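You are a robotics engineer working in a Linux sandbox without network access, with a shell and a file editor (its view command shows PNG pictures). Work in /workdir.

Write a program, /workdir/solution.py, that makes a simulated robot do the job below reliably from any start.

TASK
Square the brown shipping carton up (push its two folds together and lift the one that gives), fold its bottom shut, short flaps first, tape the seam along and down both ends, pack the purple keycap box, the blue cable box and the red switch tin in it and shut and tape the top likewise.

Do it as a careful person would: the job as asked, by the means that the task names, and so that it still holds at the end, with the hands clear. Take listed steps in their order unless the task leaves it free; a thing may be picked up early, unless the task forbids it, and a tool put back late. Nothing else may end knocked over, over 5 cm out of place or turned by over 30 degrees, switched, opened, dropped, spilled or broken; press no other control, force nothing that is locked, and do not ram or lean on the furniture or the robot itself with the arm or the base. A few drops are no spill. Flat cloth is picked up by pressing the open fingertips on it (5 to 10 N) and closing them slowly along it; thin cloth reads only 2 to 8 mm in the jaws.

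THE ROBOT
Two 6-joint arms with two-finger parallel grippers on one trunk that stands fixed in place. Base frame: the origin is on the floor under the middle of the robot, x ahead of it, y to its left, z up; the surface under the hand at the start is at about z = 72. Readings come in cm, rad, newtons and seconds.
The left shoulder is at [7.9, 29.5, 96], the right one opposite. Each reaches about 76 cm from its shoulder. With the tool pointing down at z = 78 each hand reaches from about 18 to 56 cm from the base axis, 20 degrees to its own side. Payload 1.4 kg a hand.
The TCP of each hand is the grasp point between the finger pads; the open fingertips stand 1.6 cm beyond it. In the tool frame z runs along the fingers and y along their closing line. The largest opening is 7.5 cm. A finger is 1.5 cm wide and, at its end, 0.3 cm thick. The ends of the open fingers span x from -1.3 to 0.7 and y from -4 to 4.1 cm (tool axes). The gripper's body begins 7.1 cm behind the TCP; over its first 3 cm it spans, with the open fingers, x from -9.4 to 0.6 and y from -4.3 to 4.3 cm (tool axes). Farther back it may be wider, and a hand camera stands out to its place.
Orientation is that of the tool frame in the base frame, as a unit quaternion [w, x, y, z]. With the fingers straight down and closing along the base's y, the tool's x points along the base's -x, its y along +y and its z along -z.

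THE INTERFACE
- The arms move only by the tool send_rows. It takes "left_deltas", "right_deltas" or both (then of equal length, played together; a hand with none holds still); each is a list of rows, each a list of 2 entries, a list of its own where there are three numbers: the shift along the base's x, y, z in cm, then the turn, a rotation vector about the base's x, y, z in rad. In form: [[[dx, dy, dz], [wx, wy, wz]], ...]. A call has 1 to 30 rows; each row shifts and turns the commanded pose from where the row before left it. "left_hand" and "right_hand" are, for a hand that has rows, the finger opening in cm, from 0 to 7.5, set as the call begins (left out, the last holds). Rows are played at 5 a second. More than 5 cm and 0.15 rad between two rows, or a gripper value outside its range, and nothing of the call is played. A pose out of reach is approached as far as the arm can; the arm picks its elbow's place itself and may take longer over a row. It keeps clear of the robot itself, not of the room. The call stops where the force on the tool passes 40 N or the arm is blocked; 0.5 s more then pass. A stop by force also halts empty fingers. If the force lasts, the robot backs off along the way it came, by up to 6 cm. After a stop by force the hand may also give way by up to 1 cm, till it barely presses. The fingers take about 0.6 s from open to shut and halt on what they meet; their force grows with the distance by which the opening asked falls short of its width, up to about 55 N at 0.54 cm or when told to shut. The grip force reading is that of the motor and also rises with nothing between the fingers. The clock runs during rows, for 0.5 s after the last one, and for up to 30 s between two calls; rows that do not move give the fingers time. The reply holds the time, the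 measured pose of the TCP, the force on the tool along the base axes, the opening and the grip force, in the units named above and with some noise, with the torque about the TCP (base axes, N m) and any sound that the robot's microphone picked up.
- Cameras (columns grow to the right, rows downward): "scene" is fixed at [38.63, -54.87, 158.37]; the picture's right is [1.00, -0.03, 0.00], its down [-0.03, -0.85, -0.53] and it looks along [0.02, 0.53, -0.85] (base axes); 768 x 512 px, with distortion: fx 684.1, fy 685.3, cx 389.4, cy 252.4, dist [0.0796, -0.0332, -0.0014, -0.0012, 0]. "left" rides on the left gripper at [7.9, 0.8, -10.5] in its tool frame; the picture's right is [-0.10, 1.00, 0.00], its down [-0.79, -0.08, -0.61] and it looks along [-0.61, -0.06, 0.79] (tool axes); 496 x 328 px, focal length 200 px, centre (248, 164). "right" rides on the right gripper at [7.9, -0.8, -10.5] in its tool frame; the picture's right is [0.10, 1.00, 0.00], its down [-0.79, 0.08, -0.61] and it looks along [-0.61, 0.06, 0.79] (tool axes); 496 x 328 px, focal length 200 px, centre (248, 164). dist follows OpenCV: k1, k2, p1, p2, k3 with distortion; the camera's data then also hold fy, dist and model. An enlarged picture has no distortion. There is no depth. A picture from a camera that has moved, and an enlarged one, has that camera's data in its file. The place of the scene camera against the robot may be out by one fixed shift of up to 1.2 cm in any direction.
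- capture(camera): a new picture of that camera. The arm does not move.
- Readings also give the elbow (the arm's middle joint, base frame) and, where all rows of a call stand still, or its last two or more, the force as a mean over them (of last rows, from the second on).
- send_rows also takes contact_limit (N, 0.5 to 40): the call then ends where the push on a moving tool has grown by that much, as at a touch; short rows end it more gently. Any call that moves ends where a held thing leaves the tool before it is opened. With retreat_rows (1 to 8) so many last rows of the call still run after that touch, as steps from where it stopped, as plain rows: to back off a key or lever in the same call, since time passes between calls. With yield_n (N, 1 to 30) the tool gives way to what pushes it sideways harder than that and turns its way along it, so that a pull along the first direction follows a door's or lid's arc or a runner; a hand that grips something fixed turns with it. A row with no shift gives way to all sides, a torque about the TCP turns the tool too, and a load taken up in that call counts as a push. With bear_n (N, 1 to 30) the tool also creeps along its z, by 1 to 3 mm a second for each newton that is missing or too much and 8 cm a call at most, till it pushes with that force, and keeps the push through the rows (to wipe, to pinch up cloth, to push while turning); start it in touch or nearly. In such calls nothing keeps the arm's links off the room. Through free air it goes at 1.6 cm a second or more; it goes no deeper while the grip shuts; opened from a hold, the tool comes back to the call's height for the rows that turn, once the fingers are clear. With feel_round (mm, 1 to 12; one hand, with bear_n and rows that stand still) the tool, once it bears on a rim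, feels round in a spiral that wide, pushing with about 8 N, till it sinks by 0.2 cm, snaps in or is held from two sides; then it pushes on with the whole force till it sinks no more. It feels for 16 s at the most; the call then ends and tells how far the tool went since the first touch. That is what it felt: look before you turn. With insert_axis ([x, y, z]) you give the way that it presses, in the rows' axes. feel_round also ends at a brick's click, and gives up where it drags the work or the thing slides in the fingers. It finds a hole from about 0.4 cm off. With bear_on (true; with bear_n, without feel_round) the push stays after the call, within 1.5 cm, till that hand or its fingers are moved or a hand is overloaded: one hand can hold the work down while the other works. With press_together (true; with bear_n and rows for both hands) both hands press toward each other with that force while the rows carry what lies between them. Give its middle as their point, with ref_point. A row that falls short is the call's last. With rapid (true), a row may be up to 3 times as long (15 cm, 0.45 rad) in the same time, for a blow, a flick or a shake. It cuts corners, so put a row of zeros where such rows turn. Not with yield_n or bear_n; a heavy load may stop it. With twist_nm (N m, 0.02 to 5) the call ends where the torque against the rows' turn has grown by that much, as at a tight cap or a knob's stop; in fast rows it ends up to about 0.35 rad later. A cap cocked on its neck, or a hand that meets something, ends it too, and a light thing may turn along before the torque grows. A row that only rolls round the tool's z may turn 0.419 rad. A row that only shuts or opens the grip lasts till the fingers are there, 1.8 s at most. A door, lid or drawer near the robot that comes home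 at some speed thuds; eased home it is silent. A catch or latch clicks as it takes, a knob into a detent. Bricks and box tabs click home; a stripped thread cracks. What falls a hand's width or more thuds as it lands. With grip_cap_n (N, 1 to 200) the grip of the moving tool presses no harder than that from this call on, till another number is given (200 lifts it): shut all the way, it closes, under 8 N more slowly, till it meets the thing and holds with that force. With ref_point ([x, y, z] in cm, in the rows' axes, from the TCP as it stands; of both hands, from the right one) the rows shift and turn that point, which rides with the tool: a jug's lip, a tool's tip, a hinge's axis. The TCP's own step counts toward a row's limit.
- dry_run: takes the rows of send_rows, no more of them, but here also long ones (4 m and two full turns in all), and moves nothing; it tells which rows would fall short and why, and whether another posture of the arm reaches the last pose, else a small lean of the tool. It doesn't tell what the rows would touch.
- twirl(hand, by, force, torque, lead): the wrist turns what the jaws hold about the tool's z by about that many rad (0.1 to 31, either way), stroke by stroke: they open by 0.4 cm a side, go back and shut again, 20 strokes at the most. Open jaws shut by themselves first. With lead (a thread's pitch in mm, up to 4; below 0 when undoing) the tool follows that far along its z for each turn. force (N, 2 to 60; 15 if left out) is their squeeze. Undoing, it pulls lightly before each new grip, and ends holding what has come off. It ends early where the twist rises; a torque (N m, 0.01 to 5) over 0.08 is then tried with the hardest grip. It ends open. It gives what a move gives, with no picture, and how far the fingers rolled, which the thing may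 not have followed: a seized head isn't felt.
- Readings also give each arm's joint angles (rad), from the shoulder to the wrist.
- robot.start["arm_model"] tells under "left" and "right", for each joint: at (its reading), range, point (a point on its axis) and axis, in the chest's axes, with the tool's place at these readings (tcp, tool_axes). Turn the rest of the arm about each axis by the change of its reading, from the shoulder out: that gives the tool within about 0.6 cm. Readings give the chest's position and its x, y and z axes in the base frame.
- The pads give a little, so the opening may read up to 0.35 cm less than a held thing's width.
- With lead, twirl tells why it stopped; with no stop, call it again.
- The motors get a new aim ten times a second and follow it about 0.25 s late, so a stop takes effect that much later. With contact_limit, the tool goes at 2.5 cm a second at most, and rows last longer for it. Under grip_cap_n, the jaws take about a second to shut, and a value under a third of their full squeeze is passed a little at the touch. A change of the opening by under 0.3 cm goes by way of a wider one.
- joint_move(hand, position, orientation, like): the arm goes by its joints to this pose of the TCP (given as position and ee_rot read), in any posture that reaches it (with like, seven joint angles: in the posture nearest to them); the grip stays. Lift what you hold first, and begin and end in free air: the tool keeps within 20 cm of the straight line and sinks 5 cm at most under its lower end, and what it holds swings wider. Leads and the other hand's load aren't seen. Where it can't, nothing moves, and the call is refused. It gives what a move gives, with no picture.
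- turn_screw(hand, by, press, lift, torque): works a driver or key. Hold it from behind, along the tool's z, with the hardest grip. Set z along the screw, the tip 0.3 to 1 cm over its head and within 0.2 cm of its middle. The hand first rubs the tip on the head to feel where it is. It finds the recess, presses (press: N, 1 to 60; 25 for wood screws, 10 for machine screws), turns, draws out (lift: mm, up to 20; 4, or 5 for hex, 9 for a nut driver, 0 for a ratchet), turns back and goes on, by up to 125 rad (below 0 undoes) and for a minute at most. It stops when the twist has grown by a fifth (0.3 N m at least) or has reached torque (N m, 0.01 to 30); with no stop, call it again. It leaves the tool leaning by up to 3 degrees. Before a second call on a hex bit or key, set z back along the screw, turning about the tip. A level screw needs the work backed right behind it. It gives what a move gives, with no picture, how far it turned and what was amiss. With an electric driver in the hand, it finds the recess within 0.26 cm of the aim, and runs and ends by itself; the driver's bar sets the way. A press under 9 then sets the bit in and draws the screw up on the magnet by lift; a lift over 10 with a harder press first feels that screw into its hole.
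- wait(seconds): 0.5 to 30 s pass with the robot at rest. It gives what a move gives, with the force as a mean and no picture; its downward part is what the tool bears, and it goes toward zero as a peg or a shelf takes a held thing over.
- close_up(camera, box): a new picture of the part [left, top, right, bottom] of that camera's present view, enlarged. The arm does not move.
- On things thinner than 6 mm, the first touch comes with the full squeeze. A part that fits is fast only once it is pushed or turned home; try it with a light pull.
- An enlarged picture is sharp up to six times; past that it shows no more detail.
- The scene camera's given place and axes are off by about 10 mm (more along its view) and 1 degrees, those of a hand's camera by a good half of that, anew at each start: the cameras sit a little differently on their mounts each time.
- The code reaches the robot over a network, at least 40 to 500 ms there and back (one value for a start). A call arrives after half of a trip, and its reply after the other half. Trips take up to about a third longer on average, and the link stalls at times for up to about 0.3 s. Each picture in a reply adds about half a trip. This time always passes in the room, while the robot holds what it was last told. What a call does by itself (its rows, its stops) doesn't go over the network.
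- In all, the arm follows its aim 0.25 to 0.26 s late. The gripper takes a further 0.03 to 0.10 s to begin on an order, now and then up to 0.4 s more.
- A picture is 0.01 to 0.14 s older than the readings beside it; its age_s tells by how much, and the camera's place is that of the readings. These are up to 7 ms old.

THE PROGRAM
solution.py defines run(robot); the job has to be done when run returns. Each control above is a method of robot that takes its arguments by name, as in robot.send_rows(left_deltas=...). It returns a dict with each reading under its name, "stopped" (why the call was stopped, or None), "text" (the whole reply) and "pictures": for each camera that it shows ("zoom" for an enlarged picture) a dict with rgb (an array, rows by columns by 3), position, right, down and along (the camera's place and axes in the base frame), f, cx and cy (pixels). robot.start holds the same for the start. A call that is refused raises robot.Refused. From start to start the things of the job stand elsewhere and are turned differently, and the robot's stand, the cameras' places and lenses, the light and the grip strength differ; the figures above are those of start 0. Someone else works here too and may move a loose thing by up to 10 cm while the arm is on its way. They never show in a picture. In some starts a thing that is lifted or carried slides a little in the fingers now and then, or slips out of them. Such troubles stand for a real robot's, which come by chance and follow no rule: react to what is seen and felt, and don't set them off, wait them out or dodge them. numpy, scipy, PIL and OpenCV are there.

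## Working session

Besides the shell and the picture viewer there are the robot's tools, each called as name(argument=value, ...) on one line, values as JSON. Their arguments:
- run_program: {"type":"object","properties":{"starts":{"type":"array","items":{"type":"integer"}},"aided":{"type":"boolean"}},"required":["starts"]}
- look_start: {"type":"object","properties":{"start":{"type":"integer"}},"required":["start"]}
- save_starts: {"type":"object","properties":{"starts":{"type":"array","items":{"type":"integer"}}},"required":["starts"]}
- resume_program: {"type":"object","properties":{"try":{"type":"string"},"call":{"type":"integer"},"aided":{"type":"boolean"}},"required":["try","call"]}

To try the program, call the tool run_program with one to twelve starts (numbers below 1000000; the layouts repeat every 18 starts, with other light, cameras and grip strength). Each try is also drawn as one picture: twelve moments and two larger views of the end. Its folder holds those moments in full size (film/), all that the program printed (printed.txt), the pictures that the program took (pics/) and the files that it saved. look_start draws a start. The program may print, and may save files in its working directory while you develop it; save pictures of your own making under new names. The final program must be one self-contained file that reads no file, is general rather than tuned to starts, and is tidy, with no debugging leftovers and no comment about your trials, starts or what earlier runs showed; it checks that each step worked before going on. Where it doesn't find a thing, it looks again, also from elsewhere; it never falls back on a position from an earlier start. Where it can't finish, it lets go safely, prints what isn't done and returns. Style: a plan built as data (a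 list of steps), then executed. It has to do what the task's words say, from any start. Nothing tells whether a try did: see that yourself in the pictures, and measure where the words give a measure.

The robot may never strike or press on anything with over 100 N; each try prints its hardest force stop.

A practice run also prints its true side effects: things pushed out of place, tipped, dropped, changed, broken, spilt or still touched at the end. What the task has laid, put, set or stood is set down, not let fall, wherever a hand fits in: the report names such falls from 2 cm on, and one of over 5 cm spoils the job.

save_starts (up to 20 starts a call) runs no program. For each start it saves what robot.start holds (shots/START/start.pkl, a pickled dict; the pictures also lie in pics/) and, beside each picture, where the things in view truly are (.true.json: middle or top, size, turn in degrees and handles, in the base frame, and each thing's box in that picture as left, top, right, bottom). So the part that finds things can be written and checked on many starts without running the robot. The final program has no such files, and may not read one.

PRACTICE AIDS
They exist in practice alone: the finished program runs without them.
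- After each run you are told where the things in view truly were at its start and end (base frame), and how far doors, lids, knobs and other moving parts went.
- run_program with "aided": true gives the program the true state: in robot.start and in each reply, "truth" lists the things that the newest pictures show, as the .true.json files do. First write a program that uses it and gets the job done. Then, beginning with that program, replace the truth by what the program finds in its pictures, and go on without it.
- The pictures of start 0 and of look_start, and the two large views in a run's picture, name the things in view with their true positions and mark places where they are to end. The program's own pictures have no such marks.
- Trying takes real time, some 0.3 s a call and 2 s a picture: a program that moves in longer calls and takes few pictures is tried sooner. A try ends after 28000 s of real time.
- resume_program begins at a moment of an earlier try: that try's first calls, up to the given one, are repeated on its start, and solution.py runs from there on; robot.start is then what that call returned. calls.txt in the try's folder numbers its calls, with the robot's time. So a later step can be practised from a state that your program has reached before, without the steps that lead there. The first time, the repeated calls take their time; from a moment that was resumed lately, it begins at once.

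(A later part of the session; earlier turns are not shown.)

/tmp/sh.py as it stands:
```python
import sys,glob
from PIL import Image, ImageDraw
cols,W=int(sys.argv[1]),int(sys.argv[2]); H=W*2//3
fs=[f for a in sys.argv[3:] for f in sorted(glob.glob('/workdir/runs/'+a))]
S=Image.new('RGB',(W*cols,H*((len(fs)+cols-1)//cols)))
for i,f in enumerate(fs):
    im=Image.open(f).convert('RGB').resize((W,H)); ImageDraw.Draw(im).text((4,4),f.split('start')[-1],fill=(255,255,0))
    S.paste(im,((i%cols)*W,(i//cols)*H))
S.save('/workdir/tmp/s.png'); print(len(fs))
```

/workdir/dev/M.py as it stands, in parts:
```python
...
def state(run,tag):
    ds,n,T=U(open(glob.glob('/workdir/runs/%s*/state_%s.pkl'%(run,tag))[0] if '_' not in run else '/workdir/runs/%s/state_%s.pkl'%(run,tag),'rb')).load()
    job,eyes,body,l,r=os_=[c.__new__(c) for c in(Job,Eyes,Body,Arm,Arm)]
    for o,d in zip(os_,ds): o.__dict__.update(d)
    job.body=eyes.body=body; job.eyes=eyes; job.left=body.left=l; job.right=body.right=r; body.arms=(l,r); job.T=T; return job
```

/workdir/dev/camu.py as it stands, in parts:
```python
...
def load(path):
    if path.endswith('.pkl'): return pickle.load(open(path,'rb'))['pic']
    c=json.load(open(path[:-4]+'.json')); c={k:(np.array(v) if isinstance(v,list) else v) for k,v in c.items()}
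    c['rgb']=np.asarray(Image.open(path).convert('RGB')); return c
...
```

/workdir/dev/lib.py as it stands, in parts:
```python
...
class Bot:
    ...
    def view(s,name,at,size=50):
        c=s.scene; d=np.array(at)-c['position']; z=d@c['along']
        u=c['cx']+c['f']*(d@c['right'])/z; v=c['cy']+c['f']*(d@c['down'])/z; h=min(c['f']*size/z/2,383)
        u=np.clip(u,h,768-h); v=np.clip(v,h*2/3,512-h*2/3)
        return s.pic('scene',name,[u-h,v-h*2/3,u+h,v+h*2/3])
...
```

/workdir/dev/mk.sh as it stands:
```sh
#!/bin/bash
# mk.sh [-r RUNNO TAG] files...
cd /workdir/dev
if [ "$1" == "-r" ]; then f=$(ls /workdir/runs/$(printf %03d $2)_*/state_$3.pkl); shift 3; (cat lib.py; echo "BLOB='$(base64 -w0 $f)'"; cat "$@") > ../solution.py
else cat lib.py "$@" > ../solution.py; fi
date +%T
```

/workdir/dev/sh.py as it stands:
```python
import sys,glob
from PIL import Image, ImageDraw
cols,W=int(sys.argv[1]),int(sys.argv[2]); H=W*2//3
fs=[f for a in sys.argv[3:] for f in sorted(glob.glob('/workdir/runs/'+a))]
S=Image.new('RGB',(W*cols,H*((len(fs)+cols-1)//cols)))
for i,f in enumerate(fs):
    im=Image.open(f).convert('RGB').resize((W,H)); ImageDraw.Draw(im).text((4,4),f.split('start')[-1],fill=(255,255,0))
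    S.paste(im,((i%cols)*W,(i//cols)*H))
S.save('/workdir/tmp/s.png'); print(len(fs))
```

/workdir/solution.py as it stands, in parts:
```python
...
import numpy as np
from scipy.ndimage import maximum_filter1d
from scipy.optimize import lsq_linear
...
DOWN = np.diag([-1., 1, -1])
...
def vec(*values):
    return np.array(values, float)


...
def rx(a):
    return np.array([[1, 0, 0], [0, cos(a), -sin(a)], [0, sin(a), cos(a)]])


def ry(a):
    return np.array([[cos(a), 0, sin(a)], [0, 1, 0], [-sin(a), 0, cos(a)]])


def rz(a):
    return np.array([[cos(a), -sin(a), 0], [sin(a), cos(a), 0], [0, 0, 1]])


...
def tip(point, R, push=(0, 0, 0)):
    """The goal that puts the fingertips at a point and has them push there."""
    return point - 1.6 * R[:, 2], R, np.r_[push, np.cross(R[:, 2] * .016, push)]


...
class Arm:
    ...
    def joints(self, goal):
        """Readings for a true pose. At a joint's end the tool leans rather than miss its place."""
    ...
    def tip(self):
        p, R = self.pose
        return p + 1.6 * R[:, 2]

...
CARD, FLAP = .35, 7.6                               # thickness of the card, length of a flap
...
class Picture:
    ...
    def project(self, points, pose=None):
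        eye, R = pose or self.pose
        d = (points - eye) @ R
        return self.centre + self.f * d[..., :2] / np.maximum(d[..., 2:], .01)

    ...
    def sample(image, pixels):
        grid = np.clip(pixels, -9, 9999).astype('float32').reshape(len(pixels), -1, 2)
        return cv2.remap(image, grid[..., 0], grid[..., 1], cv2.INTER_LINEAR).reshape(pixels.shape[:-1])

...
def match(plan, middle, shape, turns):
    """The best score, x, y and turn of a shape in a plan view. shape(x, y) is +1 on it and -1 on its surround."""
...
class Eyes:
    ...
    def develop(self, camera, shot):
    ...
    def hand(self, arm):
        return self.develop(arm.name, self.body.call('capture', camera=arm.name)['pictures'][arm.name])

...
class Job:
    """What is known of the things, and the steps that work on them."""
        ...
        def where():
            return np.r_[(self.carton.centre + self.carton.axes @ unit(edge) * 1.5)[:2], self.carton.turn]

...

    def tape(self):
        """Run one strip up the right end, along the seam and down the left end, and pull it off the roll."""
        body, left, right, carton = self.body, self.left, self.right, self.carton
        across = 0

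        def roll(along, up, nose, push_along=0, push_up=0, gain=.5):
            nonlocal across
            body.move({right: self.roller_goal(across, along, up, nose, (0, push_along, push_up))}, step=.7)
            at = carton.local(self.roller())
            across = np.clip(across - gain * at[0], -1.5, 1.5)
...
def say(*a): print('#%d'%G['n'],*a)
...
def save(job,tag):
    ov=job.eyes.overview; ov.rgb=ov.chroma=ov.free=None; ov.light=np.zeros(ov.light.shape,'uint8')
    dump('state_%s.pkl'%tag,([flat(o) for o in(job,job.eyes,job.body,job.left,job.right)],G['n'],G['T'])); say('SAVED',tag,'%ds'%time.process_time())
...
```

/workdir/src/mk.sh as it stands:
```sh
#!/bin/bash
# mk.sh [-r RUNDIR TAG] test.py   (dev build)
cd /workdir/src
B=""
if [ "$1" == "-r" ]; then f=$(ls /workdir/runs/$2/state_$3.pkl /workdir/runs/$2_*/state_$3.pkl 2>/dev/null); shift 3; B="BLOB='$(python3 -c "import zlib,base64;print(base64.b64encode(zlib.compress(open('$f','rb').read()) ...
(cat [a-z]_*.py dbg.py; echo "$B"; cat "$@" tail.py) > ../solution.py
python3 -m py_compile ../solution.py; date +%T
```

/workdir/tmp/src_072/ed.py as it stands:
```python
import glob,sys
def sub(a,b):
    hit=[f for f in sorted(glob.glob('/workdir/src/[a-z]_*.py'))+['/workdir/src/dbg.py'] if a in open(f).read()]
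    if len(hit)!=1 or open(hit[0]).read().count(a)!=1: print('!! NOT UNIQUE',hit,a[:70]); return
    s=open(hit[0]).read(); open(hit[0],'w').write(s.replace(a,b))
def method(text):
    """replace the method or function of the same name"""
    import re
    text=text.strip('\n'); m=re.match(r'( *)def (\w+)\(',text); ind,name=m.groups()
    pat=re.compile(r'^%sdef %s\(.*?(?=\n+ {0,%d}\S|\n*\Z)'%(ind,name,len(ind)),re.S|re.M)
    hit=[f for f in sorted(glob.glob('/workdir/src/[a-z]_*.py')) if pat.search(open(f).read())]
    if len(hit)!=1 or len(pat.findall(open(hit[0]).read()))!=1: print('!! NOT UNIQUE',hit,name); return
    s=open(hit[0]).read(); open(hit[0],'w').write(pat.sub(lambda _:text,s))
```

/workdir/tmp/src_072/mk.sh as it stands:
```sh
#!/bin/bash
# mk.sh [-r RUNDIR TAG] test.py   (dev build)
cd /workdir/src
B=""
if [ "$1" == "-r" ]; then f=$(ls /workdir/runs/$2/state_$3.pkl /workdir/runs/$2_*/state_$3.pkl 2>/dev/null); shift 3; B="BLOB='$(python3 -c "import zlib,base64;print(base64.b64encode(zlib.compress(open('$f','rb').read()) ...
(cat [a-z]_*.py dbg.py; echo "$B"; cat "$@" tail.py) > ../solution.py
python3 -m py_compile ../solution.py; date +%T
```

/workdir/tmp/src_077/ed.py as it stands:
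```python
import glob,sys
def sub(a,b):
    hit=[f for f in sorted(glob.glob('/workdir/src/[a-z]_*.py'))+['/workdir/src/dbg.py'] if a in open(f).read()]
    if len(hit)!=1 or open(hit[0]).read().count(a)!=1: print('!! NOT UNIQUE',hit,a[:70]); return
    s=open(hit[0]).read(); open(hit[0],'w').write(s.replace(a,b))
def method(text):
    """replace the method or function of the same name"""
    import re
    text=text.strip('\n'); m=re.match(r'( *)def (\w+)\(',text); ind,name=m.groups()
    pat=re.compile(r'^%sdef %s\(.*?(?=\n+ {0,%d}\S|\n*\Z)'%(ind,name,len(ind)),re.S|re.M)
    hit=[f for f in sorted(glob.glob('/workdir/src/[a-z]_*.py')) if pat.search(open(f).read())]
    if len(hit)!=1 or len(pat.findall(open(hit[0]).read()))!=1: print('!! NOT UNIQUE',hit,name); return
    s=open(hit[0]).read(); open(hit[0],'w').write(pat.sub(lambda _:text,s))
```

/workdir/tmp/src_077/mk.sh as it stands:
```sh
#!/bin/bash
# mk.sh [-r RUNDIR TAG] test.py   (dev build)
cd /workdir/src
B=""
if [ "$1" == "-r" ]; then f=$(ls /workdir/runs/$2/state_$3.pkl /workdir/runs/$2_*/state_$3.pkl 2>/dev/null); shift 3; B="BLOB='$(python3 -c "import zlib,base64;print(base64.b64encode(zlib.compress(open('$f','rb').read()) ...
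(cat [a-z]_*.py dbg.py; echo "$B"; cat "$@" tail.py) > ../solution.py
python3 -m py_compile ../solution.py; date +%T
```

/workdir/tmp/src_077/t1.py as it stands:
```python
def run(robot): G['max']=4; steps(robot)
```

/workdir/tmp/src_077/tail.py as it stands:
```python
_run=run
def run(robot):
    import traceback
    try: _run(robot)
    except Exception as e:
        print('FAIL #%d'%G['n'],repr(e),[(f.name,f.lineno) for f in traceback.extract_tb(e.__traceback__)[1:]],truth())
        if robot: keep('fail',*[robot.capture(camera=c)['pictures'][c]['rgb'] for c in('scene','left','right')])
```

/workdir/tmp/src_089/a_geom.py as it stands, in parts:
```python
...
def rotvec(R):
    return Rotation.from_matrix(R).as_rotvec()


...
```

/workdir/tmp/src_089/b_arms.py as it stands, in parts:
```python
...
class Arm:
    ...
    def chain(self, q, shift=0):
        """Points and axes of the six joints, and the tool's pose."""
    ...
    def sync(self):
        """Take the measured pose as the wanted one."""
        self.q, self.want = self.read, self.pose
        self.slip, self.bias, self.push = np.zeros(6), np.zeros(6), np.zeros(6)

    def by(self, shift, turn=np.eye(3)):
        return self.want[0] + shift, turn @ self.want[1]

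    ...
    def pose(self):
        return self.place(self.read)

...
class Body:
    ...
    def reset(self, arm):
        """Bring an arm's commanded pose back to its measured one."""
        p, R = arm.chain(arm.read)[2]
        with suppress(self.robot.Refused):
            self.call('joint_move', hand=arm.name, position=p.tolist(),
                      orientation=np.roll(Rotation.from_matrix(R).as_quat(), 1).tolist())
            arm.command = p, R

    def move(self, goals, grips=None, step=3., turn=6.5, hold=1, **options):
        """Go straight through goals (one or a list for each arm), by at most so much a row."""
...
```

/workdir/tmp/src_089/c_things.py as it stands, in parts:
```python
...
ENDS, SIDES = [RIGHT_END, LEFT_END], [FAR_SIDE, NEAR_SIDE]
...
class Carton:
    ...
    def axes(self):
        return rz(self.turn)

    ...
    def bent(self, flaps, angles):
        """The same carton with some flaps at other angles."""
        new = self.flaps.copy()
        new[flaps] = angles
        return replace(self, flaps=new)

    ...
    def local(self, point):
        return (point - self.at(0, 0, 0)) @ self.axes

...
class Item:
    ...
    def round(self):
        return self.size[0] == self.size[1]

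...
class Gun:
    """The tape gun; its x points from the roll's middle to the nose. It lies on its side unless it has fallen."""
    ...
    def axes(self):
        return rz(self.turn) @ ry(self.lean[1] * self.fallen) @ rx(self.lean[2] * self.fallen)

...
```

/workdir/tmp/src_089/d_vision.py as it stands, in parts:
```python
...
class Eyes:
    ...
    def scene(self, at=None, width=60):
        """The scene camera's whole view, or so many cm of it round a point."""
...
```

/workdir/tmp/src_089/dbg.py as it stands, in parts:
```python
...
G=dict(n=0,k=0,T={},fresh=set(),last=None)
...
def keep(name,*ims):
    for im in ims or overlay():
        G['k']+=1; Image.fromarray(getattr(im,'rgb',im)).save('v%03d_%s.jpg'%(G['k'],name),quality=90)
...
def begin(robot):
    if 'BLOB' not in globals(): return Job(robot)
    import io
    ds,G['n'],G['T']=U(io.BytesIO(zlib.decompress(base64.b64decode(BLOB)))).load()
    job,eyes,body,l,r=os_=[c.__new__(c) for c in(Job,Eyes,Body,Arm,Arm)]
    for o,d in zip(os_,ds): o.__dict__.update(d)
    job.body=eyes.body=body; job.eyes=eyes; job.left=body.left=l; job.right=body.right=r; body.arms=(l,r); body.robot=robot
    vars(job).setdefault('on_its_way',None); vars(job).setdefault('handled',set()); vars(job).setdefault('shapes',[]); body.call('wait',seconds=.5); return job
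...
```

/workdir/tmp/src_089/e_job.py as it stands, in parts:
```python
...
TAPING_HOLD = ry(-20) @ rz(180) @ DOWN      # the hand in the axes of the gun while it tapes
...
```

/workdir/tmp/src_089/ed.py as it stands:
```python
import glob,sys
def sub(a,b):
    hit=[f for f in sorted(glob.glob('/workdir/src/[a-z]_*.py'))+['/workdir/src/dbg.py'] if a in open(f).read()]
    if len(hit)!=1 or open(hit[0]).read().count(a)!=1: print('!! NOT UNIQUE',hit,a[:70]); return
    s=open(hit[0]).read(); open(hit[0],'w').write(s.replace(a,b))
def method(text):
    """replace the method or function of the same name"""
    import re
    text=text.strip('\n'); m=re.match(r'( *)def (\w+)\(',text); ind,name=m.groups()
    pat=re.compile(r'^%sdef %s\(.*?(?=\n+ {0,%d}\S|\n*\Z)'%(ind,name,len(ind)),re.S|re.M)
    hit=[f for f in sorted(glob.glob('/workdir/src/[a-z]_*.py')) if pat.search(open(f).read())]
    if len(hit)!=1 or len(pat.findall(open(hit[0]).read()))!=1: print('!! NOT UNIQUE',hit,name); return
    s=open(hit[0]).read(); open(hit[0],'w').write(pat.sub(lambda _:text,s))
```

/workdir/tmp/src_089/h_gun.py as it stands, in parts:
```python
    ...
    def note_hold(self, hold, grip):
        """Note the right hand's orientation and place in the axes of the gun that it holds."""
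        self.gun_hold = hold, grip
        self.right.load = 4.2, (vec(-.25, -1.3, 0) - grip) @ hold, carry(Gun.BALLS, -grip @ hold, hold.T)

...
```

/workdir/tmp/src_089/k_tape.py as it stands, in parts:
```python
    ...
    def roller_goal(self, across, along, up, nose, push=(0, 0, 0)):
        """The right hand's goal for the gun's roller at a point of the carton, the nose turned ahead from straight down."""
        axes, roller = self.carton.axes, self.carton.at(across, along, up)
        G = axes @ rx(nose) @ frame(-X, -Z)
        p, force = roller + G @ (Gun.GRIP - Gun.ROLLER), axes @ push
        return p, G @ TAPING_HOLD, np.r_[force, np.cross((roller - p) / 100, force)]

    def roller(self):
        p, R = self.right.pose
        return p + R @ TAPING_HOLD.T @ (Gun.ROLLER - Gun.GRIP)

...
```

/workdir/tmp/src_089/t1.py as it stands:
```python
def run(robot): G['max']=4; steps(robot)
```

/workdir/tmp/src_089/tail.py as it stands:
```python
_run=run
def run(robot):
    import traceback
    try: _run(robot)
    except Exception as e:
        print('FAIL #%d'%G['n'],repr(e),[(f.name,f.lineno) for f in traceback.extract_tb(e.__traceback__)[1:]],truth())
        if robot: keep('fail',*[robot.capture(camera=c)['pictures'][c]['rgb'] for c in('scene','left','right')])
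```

```bash
cd /workdir/src; cat > t5.py <<'E'
def run(robot):
    job=begin(robot); body,right=job.body,job.right
    carton=job.carton=replace(job.carton,x=45.9,y=-16.4,turn=45).bent(ENDS+SIDES,90)
    job.note_hold(TAPING_HOLD,Gun.GRIP)
    for a in body.arms: a.sync(); a.command=a.chain(a.read)[2]
    keep('wall',job.eyes.scene(carton.at(0,-11,-2),22))
    body.move({right:right.by(carton.axes@(0,-5,0))}); body.reset(right); right.sync()
    def roll(along,up,nose,push=0):
        body.move({right:job.roller_goal(0,along,up,nose,(0,push,0))},step=.7)
        at=carton.local(job.roller()); h=G['r']['text'].partition('heard:')[2].split('\n')[0]
        print(at,np.degrees(rotvec(right.pose[1]@right.want[1].T)@carton.axes).round(),h[:9]); return at,'rip' in h
    for nose,force in (15,5.5),(15,9),(5,5.5),(25,5.5):
        print('try',nose,force)
        roll(-15,-6.3,nose); roll(-14,-6.3,nose); wall=roll(-11.8,-6.3,nose,force)[0][1]
        keep('wall',job.eyes.scene(carton.at(0,-11,-4),22))
        ok=[roll(wall,aim,nose,force)[1] for aim in(-4.3,-2.3,-.8)]
        keep('wall',job.eyes.scene(carton.at(0,-11,-4),22))
        if any(ok): break
        roll(-15,-1,nose)
E
./mk.sh -r 089_start241 11 t5.py
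```

```text
17:02:38
```

resume_program(try="runs/089_start241", call=363, aided=true)

```text
start 241: the program ran to its end; ended at 846 s after 40 calls; force stops 2, the hardest at 40 N; side effects: order carton back bottom is still touched; order carton front bottom is still touched; order tape gun is still touched; picture: runs/091_start241/film.png
truly, at the start (base frame, cm): purple keycap box middle [39.7, 6.3, 74.4], turned 39.0 degrees; brown shipping carton inside top [33.7, -19.7, 80.7], turned -90.0 degrees; blue cable box middle [58.0, 3.8, 74.7], turned 92.0 degrees; red switch tin middle [27.9, -3.7, 75.0], turned 162.0 degrees; folded purple t-shirt middle [34.5, 44.9, 75.1], turned -89.0 degrees; brown shipping carton back wall middle [37.8, -34.7, 74.0], turned to 178.0 degrees (shut 90.0, open 0.0); folded purple t-shirt middle [34.2, 45.2, 73.0], turned -91.0 degrees; packing board middle [40.8, -27.3, 72.4], turned -90.0 degrees; brown shipping carton right wall middle [37.8, -37.8, 73.3], turned to 2.0 degrees (shut 90.0, open 0.0); brown shipping carton back top flap middle [46.4, -34.8, 74.0], turned to 0.0 degrees (shut 90.0, open 0.0); brown shipping carton back bottom flap middle [29.1, -34.7, 74.0], turned to 0.0 degrees (shut 90.0, open 0.0); brown shipping carton right top flap middle [46.0, -37.8, 73.3], turned to -0.0 degrees (shut 90.0, open 0.0); brown shipping carton right bottom flap middle [29.5, -37.7, 73.3], turned to -0.0 degrees (shut 90.0, open 0.0); brown shipping carton left wall middle [37.9, -16.7, 73.7], turned to 2.0 degrees (shut 90.0, open 0.0); brown shipping carton front top flap middle [46.5, -19.8, 73.1], turned to 0.0 degrees (shut 90.0, open 0.0); brown shipping carton front bottom flap middle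 [29.3, -19.7, 73.1], turned to 0.0 degrees (shut 90.0, open 0.0)
truly, at the end (base frame, cm): brown shipping carton middle [40.9, -21.6, 85.3], turned -45.0 degrees; purple keycap box middle [51.8, 23.2, 73.5], turned 0.0 degrees; blue cable box middle [39.9, 24.3, 73.8], turned 90.0 degrees; red switch tin middle [25.6, 23.0, 74.1], turned -107.0 degrees; red tape gun middle [62.4, -34.9, 99.1], turned 140.0 degrees; brown shipping carton front bottom flap middle [43.6, -18.9, 90.1], turned to 90.3 degrees (shut 90.0, open 0.0); brown shipping carton back bottom flap middle [49.0, -13.4, 90.2], turned to 88.1 degrees (shut 90.0, open 0.0); brown shipping carton back wall middle [51.7, -10.7, 85.3], turned to 90.0 degrees (shut 90.0, open 0.0); brown shipping carton right bottom flap middle [51.2, -21.0, 89.7], turned to 90.0 degrees (shut 90.0, open 0.0); brown shipping carton left top flap middle [38.7, -8.6, 77.0], turned to 0.0 degrees (shut 90.0, open 0.0); brown shipping carton front top flap middle [40.9, -21.7, 76.7], turned to -1.0 degrees (shut 90.0, open 0.0); brown shipping carton right wall middle [53.9, -23.6, 85.3], turned to 90.0 degrees (shut 90.0, open 0.0); brown shipping carton right top flap middle [53.9, -23.7, 77.1], turned to -0.0 degrees (shut 90.0, open 0.0); packing board middle [40.9, -27.3, 72.4], turned -90.0 degrees; carton leaflet middle [80.3, -32.3, 85.3], turned -86.0 degrees
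truly, parts that move: brown shipping carton back wall turns from 90 (shut) to 0 (open) degrees: 178 at the start, 47.1 to 178 on the way, 90 at the end; brown shipping carton right wall turns from 90 (shut) to 0 (open) degrees: 2 at the start, 2 to 132.9 on the way, 90 at the end; brown shipping carton back top flap turns from 90 (shut) to 0 (open) degrees: 0 at the start, -0.1 to 5.3 on the way, 1.7 at the end; brown shipping carton back bottom flap turns from 90 (shut) to 0 (open) degrees: 0 at the start, -1.4 to 88.4 on the way, 88.1 at the end; brown shipping carton right top flap turns from 90 (shut) to 0 (open) degrees: -0 at the start, -0 to -0 on the way, -0 at the end; brown shipping carton right bottom flap turns from 90 (shut) to 0 (open) degrees: -0 at the start, -2.4 to 130.7 on the way, 90 at the end; brown shipping carton left wall turns from 90 (shut) to 0 (open) degrees: 2 at the start, 2 to 132.9 on the way, 90 at the end; brown shipping carton front top flap turns from 90 (shut) to 0 (open) degrees: 0 at the start, -4.2 to 2.6 on the way, -1 at the end
try 15 5.5
[ 0.2 -8.8  1.3] [10. -5.  3.] 
[ 0.5 -8.7  1.3] [ 9. -6.  3.] 
[ 1.1 -7.6  1.4] [ 5. -7.  4.] 
[ 1.5 -5.   1.5] [ 3. -6.  4.] 
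[-0.5 -0.6  1.4] [10. -1.  4.] 
[-1.5  1.1  2. ] [14.  2.  4.] 
[ -0.2 -13.8  -0.4] [ 2. -1.  1.] 
try 15 9
[ -0.1 -14.5  -6.1] [ 1. -1.  1.] 
[  0.  -13.8  -6.8] [1. 0. 0.] 
[ -0.2 -11.4  -6.9] [ 1. -0.  1.] 
[ -0.1 -11.3  -5.1] [ 0. -0.  1.] 
[ -0.  -11.3  -3.1] [ 0. -0.  1.] 
[ -0.  -11.2  -1.5] [ 1. -0.  1.] 
[ -0.  -14.5  -0.5] [ 1. -1.  1.] 
try 5 5.5
[ -0.2 -14.5  -7. ] [ 1.  1. -0.] 
[ -0.  -13.8  -7. ] [1. 0. 0.] 
[  0.  -11.7  -6.8] [1. 0. 0.] 
[  0.  -11.6  -4.9] [0. 0. 0.] 
[  0.1 -11.7  -3. ] [1. 0. 0.] 
[  0.1 -11.7  -1.6] [1. 0. 0.] 
[ -0.3 -14.2  -0.9] [1. 0. 0.] 
try 25 5.5
[ -0.1 -14.9  -6. ] [-0. -0. -0.] 
[ -0.1 -13.7  -7.2] [ 2.  0. -0.] 
[ -0.3 -11.9  -7. ] [1. 0. 0.] 
[ -0.1 -11.7  -5.2] [1. 0. 0.] 
[ -0.2 -11.7  -3. ] [1. 0. 0.] 
[ -0.1 -11.8  -1.9] [1. 0. 0.] 
[  0.  -14.1  -0.9] [ 2. -0. -1.]
```

```bash
cd /workdir; python3 dev/sh.py 4 480 '091_start241/v00[1358]*' '091_start241/v009*' '089_start241/v096*' '089_start241/v094*' '089_start241/v114*'
```

```text
8
```

View /workdir/tmp/s.png

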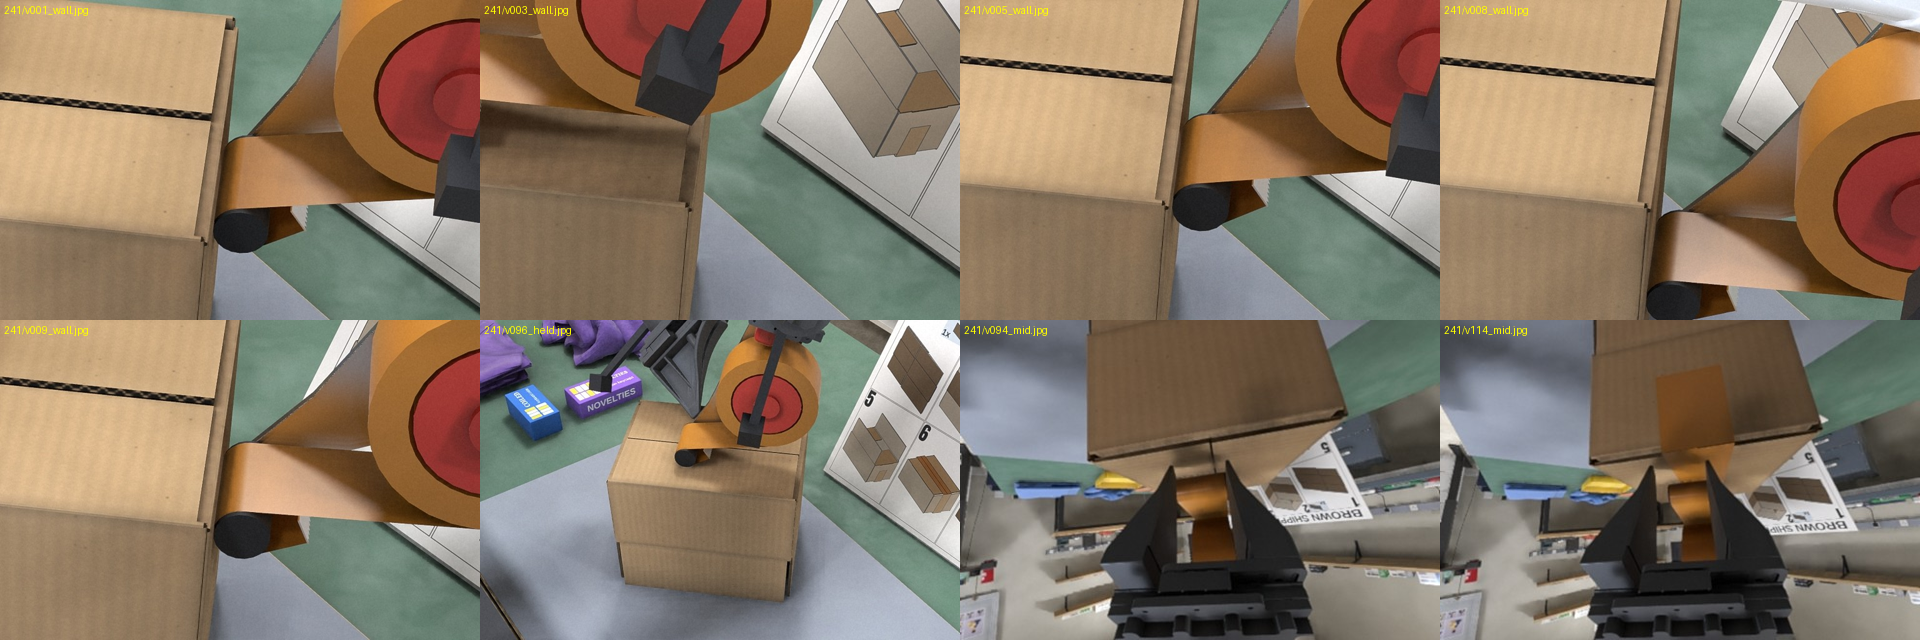

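```bash
cd /workdir; cp tmp/solution_090.py solution.py; python3 - <<'E'
import glob
from PIL import Image,ImageDraw,ImageEnhance
ims=[]
for d in sorted(glob.glob('runs/089*')):
    ims+=[(d[-3:]+' %d'%k,f) for k,f in enumerate(sorted(glob.glob(d+'/v*_mid.jpg'))[1::3])]
W,H=150,240
S=Image.new('RGB',(13*W,2*H))
for i,(t,f) in enumerate(ims):
    im=ImageEnhance.Brightness(Image.open(f).convert('RGB').crop((200,100,300,260)).resize((W,H),Image.BICUBIC)).enhance(1.6); ImageDraw.Draw(im).text((2,2),t,fill='white'); S.paste(im,(i%13*W,i//13*H))
S.save('tmp/s.png')
E
grep -o '"name": "red tape gun".\{0,420\}' shots/*/pics/*scene.true.json 2>/dev/null | head -1; python3 - <<'E'
import glob,json
for f in glob.glob('/workdir/shots/*/pics/*.true.json'):
    j=json.load(open(f)); j=j if isinstance(j,list) else next(v for v in j.values() if isinstance(v,list))
    g=[t for t in j if 'gun' in t['name']]
    if g: print(g); break
E
```

```text
shots/0/pics/000_scene.true.json:"name": "red tape gun", "centre": [34.7, -40.5, 75.8], "size": [30.7, 12.5, 5.8], "yaw": 5.0, "tilt": 0, "foot_top_z": [72.9, 78.7], "handles": [[25.5, -43.1, 75.8]], "box": [330, 470, 433, 514]}, {"name": "folded purple t-shirt", "centre": [29.5, 59.9, 75.1], "size": [21.5, 24.4, 2.1], "yaw": -89.0, "tilt": 0, "foot_top_z": [74.1, 76.1]}]}
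[{'name': 'red tape gun', 'centre': [45.6, -48.7, 75.8], 'size': [30.7, 12.5, 5.8], 'yaw': 3.0, 'tilt': 0, 'foot_top_z': [72.9, 78.7], 'handles': [[36.3, -51.0, 75.8]], 'box': [370, 457, 502, 515]}]
```

View /workdir/tmp/s.png

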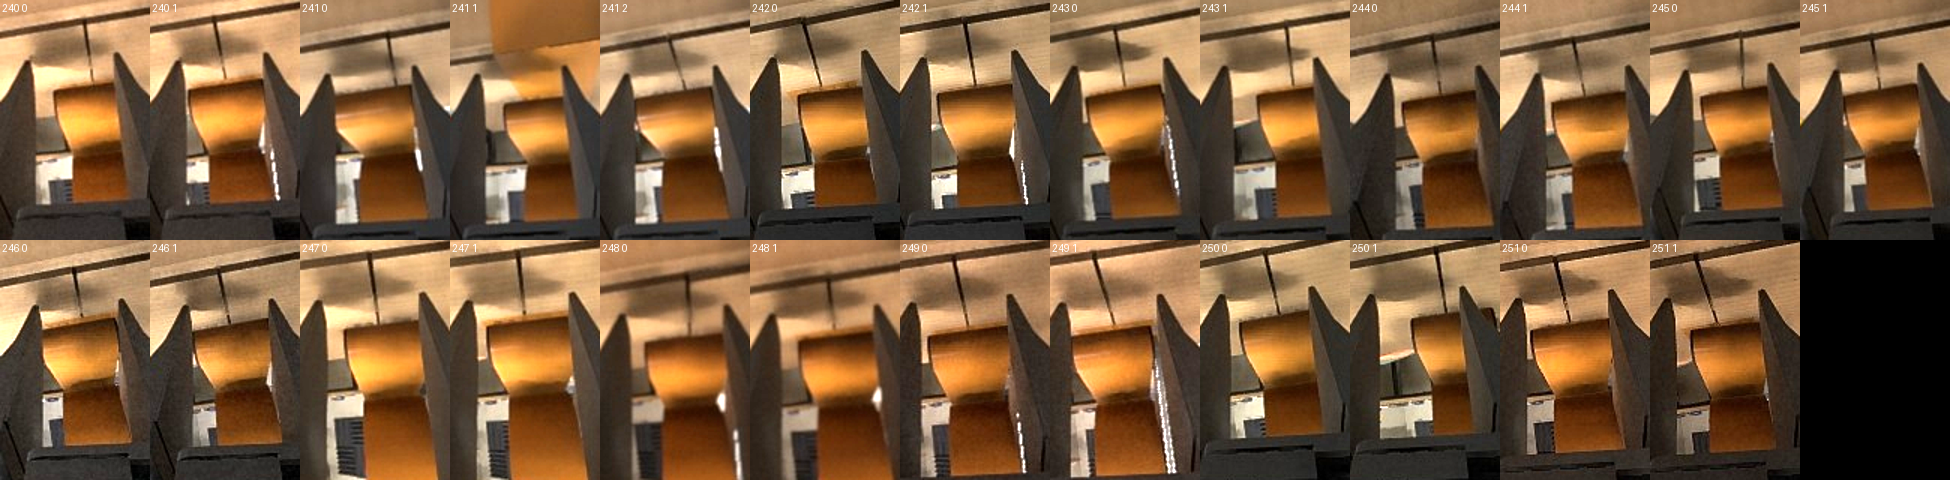

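```bash
cd /workdir/src; sed -n '1,62p' d_vision.py; sed -n '/^class Eyes/,$p' d_vision.py
```

```text
# ---------------------------------------------------------------- vision

class Picture:
    """A picture with its camera, maps of how much each pixel is of a colour, and a mask of what the robot does not hide."""

    def __init__(self, camera, shot):
        self.camera, self.rgb, self.f = camera, shot['rgb'], shot['f']
        self.centre = vec(shot['cx'], shot['cy']) - .5
        self.pose = self.given = vec(*shot['position']), frame(shot['along'], vec(*shot['right']))
        r, g, b = cv2.split(cv2.GaussianBlur(self.rgb.astype('float32'), (0, 0), .8) + 4)
        self.chroma = np.dstack([np.log(r / b), np.log(g / np.sqrt(r * b))])
        self.light = np.log((r + g + b) / 3)
        self.free = np.ones_like(self.light)
        self.tones, self.q = {}, None

    def balance(self, grey):
        """Make the colour maps, given the chroma of the grey board."""
        warm, green = cv2.split(self.chroma - np.float32(grey))
        lit = ramp(self.light, 3.2, 3.6)
        self.tones = dict(
            card=ramp(warm, .12, .45) * ramp(np.abs(green - .1 * warm), .16, .08) * ramp(warm, 1.4, 1.1),
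            board=ramp(np.hypot(warm / 2, green), .16, .04) * ramp(self.light, 3.7, 4.1),
            purple=ramp(green, -.05, -.35) * ramp(np.abs(warm + .2), .5, .3) * lit,
            blue=ramp(warm, -.1, -.7) * ramp(green, -.25, -.15) * lit,
            red=ramp(green, -.06, -.25) * ramp(warm, .12, .36) * lit,
            orange=ramp(warm, .76, .9) * ramp(green - .22 * warm, .08, 0) * ramp(green, -.25, -.06) * lit,
            bare=ramp(np.abs(warm - .3 * green), .2, .1) * ramp(green, -.1, -.05) * lit)

    def project(self, points, pose=None):
        eye, R = pose or self.pose
        d = (points - eye) @ R
        return self.centre + self.f * d[..., :2] / np.maximum(d[..., 2:], .01)

    def rays(self, pixels, pose):
        return np.c_[(pixels - self.centre) / self.f, np.ones(len(pixels))] @ pose[1].T

    @staticmethod
    def sample(image, pixels):
        grid = np.clip(pixels, -9, 9999).astype('float32').reshape(len(pixels), -1, 2)
        return cv2.remap(image, grid[..., 0], grid[..., 1], cv2.INTER_LINEAR).reshape(pixels.shape[:-1])

    def hide(self, balls, margin):
        depth = (balls[:, :3] - self.pose[0]) @ self.pose[1][:, 2]
        balls, depth = balls[depth > balls[:, 3] + 1], depth[depth > balls[:, 3] + 1]
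        if len(balls):
            ring = np.c_[cos(np.arange(8) * 45), sin(np.arange(8) * 45)]
            pixels = self.project(balls[:, :3])[:, None] + ring * (self.f * (balls[:, 3] + margin) / depth)[:, None, None]
            cv2.fillConvexPoly(self.free, cv2.convexHull(np.clip(pixels, -9999, 9999).reshape(-1, 2).astype('int32')), 0)


def cast(boxes, eye, rays):
    """Depth, face normal and box of each ray's first hit; the depth is a million where it hits nothing."""
    centres, axes, halves = boxes
    start = np.einsum('bi,bij->bj', eye - centres, axes)[:, None]
    way = rays @ axes + 1e-9
    a, b = (-halves[:, None] - start) / way, (halves[:, None] - start) / way
    near = np.minimum(a, b)
    depth = near.max(2)
    depth = np.where((depth < np.maximum(a, b).min(2)) & (depth > 0), depth, 1e6)
    box, ray = depth.argmin(0), np.arange(len(rays))
    face = near[box, ray].argmax(1)
    return depth[box, ray], -axes[box, :, face] * np.sign(way[box, ray, face])[:, None], box
class Eyes:
    """The three cameras."""
    SIGHT = vec(-.38, 0, .925)                      # a hand camera's free line of sight, in the tool frame
    LENS = vec(7.9, 0, -10.5)

    def __init__(self, body):
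        self.body = body
        self.overview = Picture('scene', body.robot.start['pictures']['scene'])
        self.scene_error = np.zeros(6)
        self.grey = dict.fromkeys(('scene', 'left', 'right'), (-.03, -.02))

    def true_pose(self, picture):
        if picture.camera == 'scene':
            eye, R = self.overview.given
            moved = nudged((eye, R), self.scene_error)
            return picture.given[0] + moved[0] - eye, moved[1] @ R.T @ picture.given[1]
        arm = getattr(self.body, picture.camera)
        (read_p, read_R), (p, R) = arm.chain(picture.q)[2], arm.place(picture.q)
        turn = R @ read_R.T
        return nudged((p + turn @ (picture.given[0] - read_p), turn @ picture.given[1]), arm.mount)

    def develop(self, camera, shot):
        picture = Picture(camera, shot)
        if camera != 'scene':
            picture.q = getattr(self.body, camera).read
        picture.pose = self.true_pose(picture)
        picture.balance(self.grey[camera])
        picture.hide(np.mgrid[-8:17:4, -42:43:4, 86:91:4, 0:1].reshape(4, -1).T, 1)
        for arm in self.body.arms:
            for i, part in enumerate(arm.parts(arm.read)):
                if arm.name != camera or i != 6:
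                    picture.hide(part, .45 if arm.name == camera else 1)
        return picture

    def hand(self, arm):
        return self.develop(arm.name, self.body.call('capture', camera=arm.name)['pictures'][arm.name])

    def scene(self, at=None, width=60):
        """The scene camera's whole view, or so many cm of it round a point."""
        size = vec(*self.overview.light.shape[::-1])
        middle = half = size / 2
        if at is not None:
            half = half * min(1, self.overview.f * width / norm(at - self.overview.given[0]) / size[0])
            middle = np.clip(self.overview.project(at), half, size - half)
        box = np.rint(np.r_[middle - half, middle + half]).astype(int).tolist()
        return self.develop('scene', self.body.call('close_up', camera='scene', box=box)['pictures']['zoom'])

    def learn_grey(self, pictures, middle):
        """Take each camera's colour cast from the board round a point."""
        points = middle + np.mgrid[-16:17, -30:31, 0:1].reshape(3, -1).T
        for camera in {picture.camera for picture in pictures}:
            own, values = [picture for picture in pictures if picture.camera == camera], []
            for picture in own:
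                pixels = picture.project(points)
                warm, green, light, free = (picture.sample(image, pixels) for image in (
                    *cv2.split(picture.chroma), picture.light, picture.free))
                values.append(np.c_[warm, green][(free > .99) & (abs(warm + .05) < .3) & (abs(green + .02) < .1) & (light > 4.2)])
            if sum(map(len, values)) > 50:
                self.grey[camera] = np.median(np.vstack(values), axis=0)
            for picture in own:
                picture.balance(self.grey[camera])

    def locate(self, shape, guess, spread, pictures, **options):
        """Fit the boxes shape(x) to pictures, allowing for what is left of each camera's error."""
        n = len(guess)
        slack = [(.1, .1, .05) if picture.camera == 'scene' else (.2, .2, .3) for picture in pictures]

        def model(x):
            errors = x[n:].reshape(-1, 3)
            return shape(x[:n]), np.zeros((0, 3)), [nudged(picture.pose, vec(a, b, 0, 0, 0, c))
                                                    for picture, (a, b, c) in zip(pictures, errors)]
        fit = fit_edges(model, np.r_[guess, np.zeros(3 * len(pictures))], np.diag(np.r_[spread, np.ravel(slack)]),
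                        pictures, **options)
        return replace(fit, x=fit.x[:n], spread=np.linalg.norm(fit.spread[:n], axis=1))
```

```bash
cd /workdir/src; cat > /tmp/e.py <<'E'
from ed import *
sub('''    def tape(self):
''','''    def off_seam(self, along, up):
        """How far the roller, which is near this place over the top, is to the seam's far side in the left hand's view."""
        picture, offsets = self.eyes.hand(self.left), np.arange(-8, 8.01, .1)

        def profile(image, places):
            pixels = picture.project(np.array([[self.carton.at(across, *place) for across in offsets] for place in places]))
            return picture.sample(image, pixels).mean(0)

        def band(values, width):
            return uniform_filter1d(values, int(width * 5) * 2 + 1)
        seam = [(along + ahead, CARD) for ahead in np.arange(3, 9 - along, .3)]
        light = profile(picture.light, seam)
        slit = band(light, 1.2) - band(light, .25)
        strip, roller = (band(profile((picture.tones['orange'] - .5) * picture.free, places), 4.8)
                         for places in (seam, [(along, up + higher) for higher in (0, .5, 1)]))
        near = np.abs(offsets) < 1.8
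        say('seam %.1f (%.2f) %.1f (%.2f) roller %.1f (%.2f)' % tuple(x for v in (slit * near, strip * near, roller) for x in (offsets[v.argmax()], v.max()))); keep('aim', picture)
        return offsets[roller.argmax()] - offsets[(slit * near).argmax()]

    def tape(self):
''')
sub("import maximum_filter1d","import maximum_filter1d, uniform_filter1d")
E
PYTHONPATH=.:$PYTHONPATH python3 /tmp/e.py; ./mk.sh t1.py; cd ..; cat dev/M.py; cat > /tmp/q.py <<'E'
import sys,glob,json,os,re,io,contextlib; sys.path.insert(0,'dev')
from M import *
import M
from PIL import Image
Job.off_seam.__globals__['keep']=lambda *a:None
for d in sorted(glob.glob('runs/089*')+glob.glob('runs/077*')):
    L=open(d+'/log.txt').read().split('\n'); cases=[]; see=None
    for i,l in enumerate(L):
        m=re.match(r'#\d+ see \[(.*?)\] (-?\d+)',l)
        if m: see=[float(v) for v in m.group(1).split()]+[float(m.group(2))]
        m=re.match(r'#\d+ 0.5 [\d.]+ 15 \[(.*?)\]',l)
        if m: cases.append((see,[float(v) for v in m.group(1).split()]))
    fs=[]
    for f in sorted(glob.glob(d+'/pics/*_left.json')):
        j=json.load(open(f)); n=int(os.path.basename(f)[:3])
        if np.dot(j['along'],(.644,-.74,-.19))>.98 and os.path.exists(d+'/pics/%03d_right.png'%(n+1)): fs.append(f)
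    if len(fs)!=len(cases): print(d,len(fs),len(cases)); continue
    for (see,at),f in zip(cases,fs):
        job=state(d[5:],11 if see[2]>80 else 21); job.carton=replace(job.carton,x=see[0],y=see[1],turn=see[3]+.5,corner=90).bent(ENDS+SIDES,90)
        j=json.load(open(f)); j['rgb']=np.array(Image.open(f[:-4]+'png').convert('RGB'))
        l=job.left; c=job.carton; l.read=l.joints(tip(c.at(0,6.5,.3),c.axes@ry(-5)@rx(-40)@rz(-90)@DOWN)); l.gap=4
        job.eyes.hand=lambda arm:job.eyes.develop('left',j)
        s=io.StringIO()
        with contextlib.redirect_stdout(s): o=job.off_seam(*at[1:])
        print(d[-3:],'%.1f'%(o-at[0]),s.getvalue().strip()[3:])
E
python3 /tmp/q.py; cp tmp/solution_090.py solution.py
```

```text
17:24:53
import runpy,json,glob,numpy as np,io,pickle
_M=runpy.run_path('/workdir/solution.py'); g=_M['run'].__globals__; globals().update({k:v for k,v in g.items() if not k.startswith('__')})
def qof(f):
    j=json.load(open(f)); s=1 if 'left' in f else -1; a=Arm('a',s)
    C=frame(vec(*j['along']),vec(*j['right'])); T=frame(vec(-.61,-.06*s,.79),vec(-.1*s,1,0)); R=C@T.T
    a.gap=7.5; return a,a.inverse(vec(*j['position'])-R@(7.9,.8*s,-10.5),R)
def state(run,tag):
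    ds,n,T=U(open(glob.glob('/workdir/runs/%s*/state_%s.pkl'%(run,tag))[0] if '_' not in run else '/workdir/runs/%s/state_%s.pkl'%(run,tag),'rb')).load()
    job,eyes,body,l,r=os_=[c.__new__(c) for c in(Job,Eyes,Body,Arm,Arm)]
    for o,d in zip(os_,ds): o.__dict__.update(d)
    job.body=eyes.body=body; job.eyes=eyes; job.left=body.left=l; job.right=body.right=r; body.arms=(l,r); job.T=T; return job
runs/077_start212 4 3
213 -0.8 seam -0.0 (0.20) -8.0 (-0.00) roller -0.8 (0.42)
213 -1.0 seam 0.1 (0.19) -8.0 (-0.00) roller -0.9 (0.39)
214 -2.0 seam 1.8 (0.16) -8.0 (-0.00) roller -0.2 (0.37)
214 -0.5 seam 0.4 (0.10) -8.0 (-0.00) roller -0.2 (0.35)
215 0.0 seam -0.2 (0.15) -8.0 (-0.00) roller -0.3 (0.44)
215 -0.6 seam -0.1 (0.15) -8.0 (-0.00) roller -0.6 (0.45)
216 -0.3 seam 0.8 (0.17) -8.0 (-0.00) roller 0.5 (0.36)
216 -1.4 seam 1.7 (0.29) -8.0 (-0.00) roller 0.5 (0.36)
217 0.7 seam 0.3 (0.14) -8.0 (-0.00) roller 1.0 (0.25)
217 -1.2 seam 0.1 (0.14) -8.0 (-0.00) roller -1.0 (0.41)
219 -2.2 seam 1.4 (0.19) -8.0 (-0.00) roller -0.9 (0.40)
219 -0.1 seam -0.2 (0.20) -8.0 (-0.00) roller -0.4 (0.42)
runs/077_start220 2 1
221 -0.1 seam 0.1 (0.16) -8.0 (-0.00) roller -0.0 (0.41)
221 0.3 seam -0.2 (0.21) -8.0 (-0.00) roller -0.0 (0.41)
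225 -0.3 seam 0.6 (0.13) -8.0 (-0.00) roller 0.3 (0.38)
225 -0.3 seam 0.4 (0.14) -8.0 (-0.00) roller 0.1 (0.37)
runs/077_start227 2 1
230 -0.8 seam 0.3 (0.19) -8.0 (-0.00) roller -0.5 (0.43)
230 -0.2 seam -0.1 (0.24) -8.0 (-0.00) roller -0.4 (0.44)
240 -2.2 seam 1.4 (0.18) -8.0 (-0.00) roller -0.8 (0.40)
240 -0.5 seam -0.1 (0.10) -8.0 (-0.00) roller -0.6 (0.43)
241 -2.7 seam 1.8 (0.38) -8.0 (-0.00) roller -1.0 (0.39)
241 -2.7 seam 1.2 (0.36) -1.6 (0.19) roller -1.5 (0.33)
241 -2.9 seam 1.8 (0.30) -8.0 (-0.00) roller -0.9 (0.40)
242 0.5 seam -0.1 (0.19) -8.0 (-0.00) roller 0.4 (0.36)
242 -0.4 seam -0.1 (0.25) -8.0 (-0.00) roller -0.6 (0.42)
243 -0.3 seam 0.4 (0.16) -8.0 (-0.00) roller 0.1 (0.40)
243 -2.3 seam 1.5 (0.26) -8.0 (-0.00) roller -0.8 (0.38)
244 -1.0 seam 0.3 (0.13) -8.0 (-0.00) roller -0.5 (0.43)
244 -0.5 seam -0.2 (0.12) -8.0 (-0.00) roller -0.5 (0.43)
245 -1.2 seam 0.5 (0.19) -8.0 (-0.00) roller -0.6 (0.41)
245 -0.4 seam -0.1 (0.17) -8.0 (-0.00) roller -0.6 (0.41)
246 -1.0 seam 0.3 (0.14) -8.0 (-0.00) roller -0.7 (0.42)
246 -0.8 seam 0.2 (0.18) -8.0 (-0.00) roller -0.6 (0.42)
runs/089_start247 5 2
248 -0.4 seam 0.5 (0.15) -8.0 (-0.00) roller 0.1 (0.40)
248 1.6 seam -1.4 (0.09) -8.0 (-0.00) roller 0.3 (0.40)
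249 -0.2 seam -0.0 (0.19) -8.0 (-0.00) roller -0.2 (0.43)
249 -0.3 seam 0.1 (0.17) -8.0 (-0.00) roller -0.3 (0.41)
250 -0.3 seam 0.5 (0.22) -8.0 (-0.00) roller 0.2 (0.37)
250 -2.6 seam 1.3 (0.31) -8.0 (-0.00) roller -1.3 (0.27)
251 -0.6 seam -0.0 (0.20) -8.0 (-0.00) roller -0.6 (0.44)
251 0.4 seam 0.1 (0.21) -8.0 (-0.00) roller 0.5 (0.33)
```

```bash
cd /workdir/src; cat > /tmp/e.py <<'E'
from ed import *
method('''
    def off_seam(self, along, up):
        """How far beyond the seam the left hand sees the roller, which hovers at this place; zero if it is not in view."""
        picture, offsets = self.eyes.hand(self.left), np.arange(-8, 8.01, .1)

        def profile(image, alongs, ups):
            points = [[self.carton.at(across, a, u) for across in offsets] for a in alongs for u in ups]
            return picture.sample(image, picture.project(np.array(points))).mean(0)

        def band(values, width):
            return uniform_filter1d(values, int(width * 5) * 2 + 1)
        light = band(profile(picture.light, np.arange(along + 3.5, 10, .3), [CARD]), .2)
        warm = profile(cv2.split(picture.chroma)[0], np.arange(7.5, 10, .3), [CARD])
        slit, old_strip = np.minimum(np.roll(light, 4), np.roll(light, -4)) - light, band(warm, 4.8) - band(warm, 7.2)
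        seam = np.where(np.abs(offsets) < 2, slit + old_strip, 0)
        roller = band(profile((picture.tones['orange'] - .5) * picture.free, [along], up + vec(0, .5, 1)), 4.8)
        say('seam %.1f (%.2f) roller %.1f (%.2f)' % (offsets[seam.argmax()], seam.max(), offsets[roller > roller.max() - .01].mean(), roller.max())); keep('aim', picture)
        if roller.max() < .08 or seam.max() < .04:
            return 0
        return offsets[roller > roller.max() - .01].mean() - offsets[seam.argmax()]
''')
E
PYTHONPATH=.:$PYTHONPATH python3 /tmp/e.py; ./mk.sh t1.py; cd ..; python3 /tmp/q.py | paste - - ; cp tmp/solution_090.py solution.py
```

```text
17:26:32
runs/077_start212 4 3	213 -0.5 seam -0.0 (0.27) roller -0.6 (0.42)
213 -0.6 seam 0.1 (0.28) roller -0.5 (0.39)	214 -2.1 seam 1.9 (0.39) roller -0.2 (0.37)
214 -2.1 seam 2.0 (0.20) roller -0.3 (0.35)	215 0.1 seam -0.2 (0.18) roller -0.2 (0.44)
215 -0.4 seam -0.1 (0.20) roller -0.5 (0.45)	216 -0.3 seam 0.8 (0.27) roller 0.4 (0.36)
216 -1.5 seam 1.8 (0.31) roller 0.5 (0.36)	217 0.7 seam 0.3 (0.15) roller 1.0 (0.25)
217 -0.8 seam 0.1 (0.18) roller -0.7 (0.41)	219 -0.6 seam -0.2 (0.24) roller -0.9 (0.40)
219 0.0 seam -0.2 (0.30) roller -0.3 (0.42)	runs/077_start220 2 1
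221 -0.4 seam 0.1 (0.20) roller -0.4 (0.41)	221 0.1 seam -0.2 (0.26) roller -0.3 (0.41)
225 -0.3 seam 0.6 (0.16) roller 0.2 (0.38)	225 -0.3 seam 0.4 (0.16) roller 0.0 (0.37)
runs/077_start227 2 1	230 -0.5 seam 0.3 (0.24) roller -0.3 (0.43)
230 -0.0 seam -0.1 (0.33) roller -0.3 (0.44)	240 -2.4 seam 1.6 (0.19) roller -0.8 (0.40)
240 -0.3 seam -0.0 (0.19) roller -0.3 (0.43)	241 -2.2 seam 1.8 (0.46) roller -0.6 (0.39)
241 -2.7 seam 1.2 (0.52) roller -1.5 (0.33)	241 -2.6 seam 1.9 (0.44) roller -0.6 (0.40)
242 0.5 seam -0.1 (0.26) roller 0.4 (0.36)	242 -0.1 seam -0.1 (0.37) roller -0.4 (0.42)
243 -0.3 seam 0.4 (0.24) roller 0.0 (0.40)	243 -0.5 seam 0.1 (0.27) roller -0.4 (0.38)
244 -0.8 seam 0.3 (0.11) roller -0.3 (0.43)	244 -0.2 seam -0.2 (0.13) roller -0.2 (0.43)
245 -0.8 seam 0.5 (0.25) roller -0.3 (0.41)	245 -0.1 seam -0.1 (0.23) roller -0.3 (0.41)
246 -0.7 seam 0.3 (0.19) roller -0.4 (0.42)	246 -0.3 seam 0.1 (0.29) roller -0.3 (0.42)
runs/089_start247 5 2	248 -0.7 seam 0.6 (0.20) roller -0.2 (0.40)
248 -0.0 seam 0.2 (0.12) roller 0.3 (0.40)	249 -0.4 seam -0.0 (0.26) roller -0.5 (0.43)
249 -0.5 seam 0.1 (0.23) roller -0.6 (0.41)	250 -0.3 seam 0.5 (0.31) roller 0.2 (0.37)
250 -0.5 seam 0.3 (0.37) roller -0.2 (0.27)	251 -0.3 seam -0.1 (0.29) roller -0.5 (0.44)
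251 0.4 seam 0.1 (0.32) roller 0.5 (0.33)	
```

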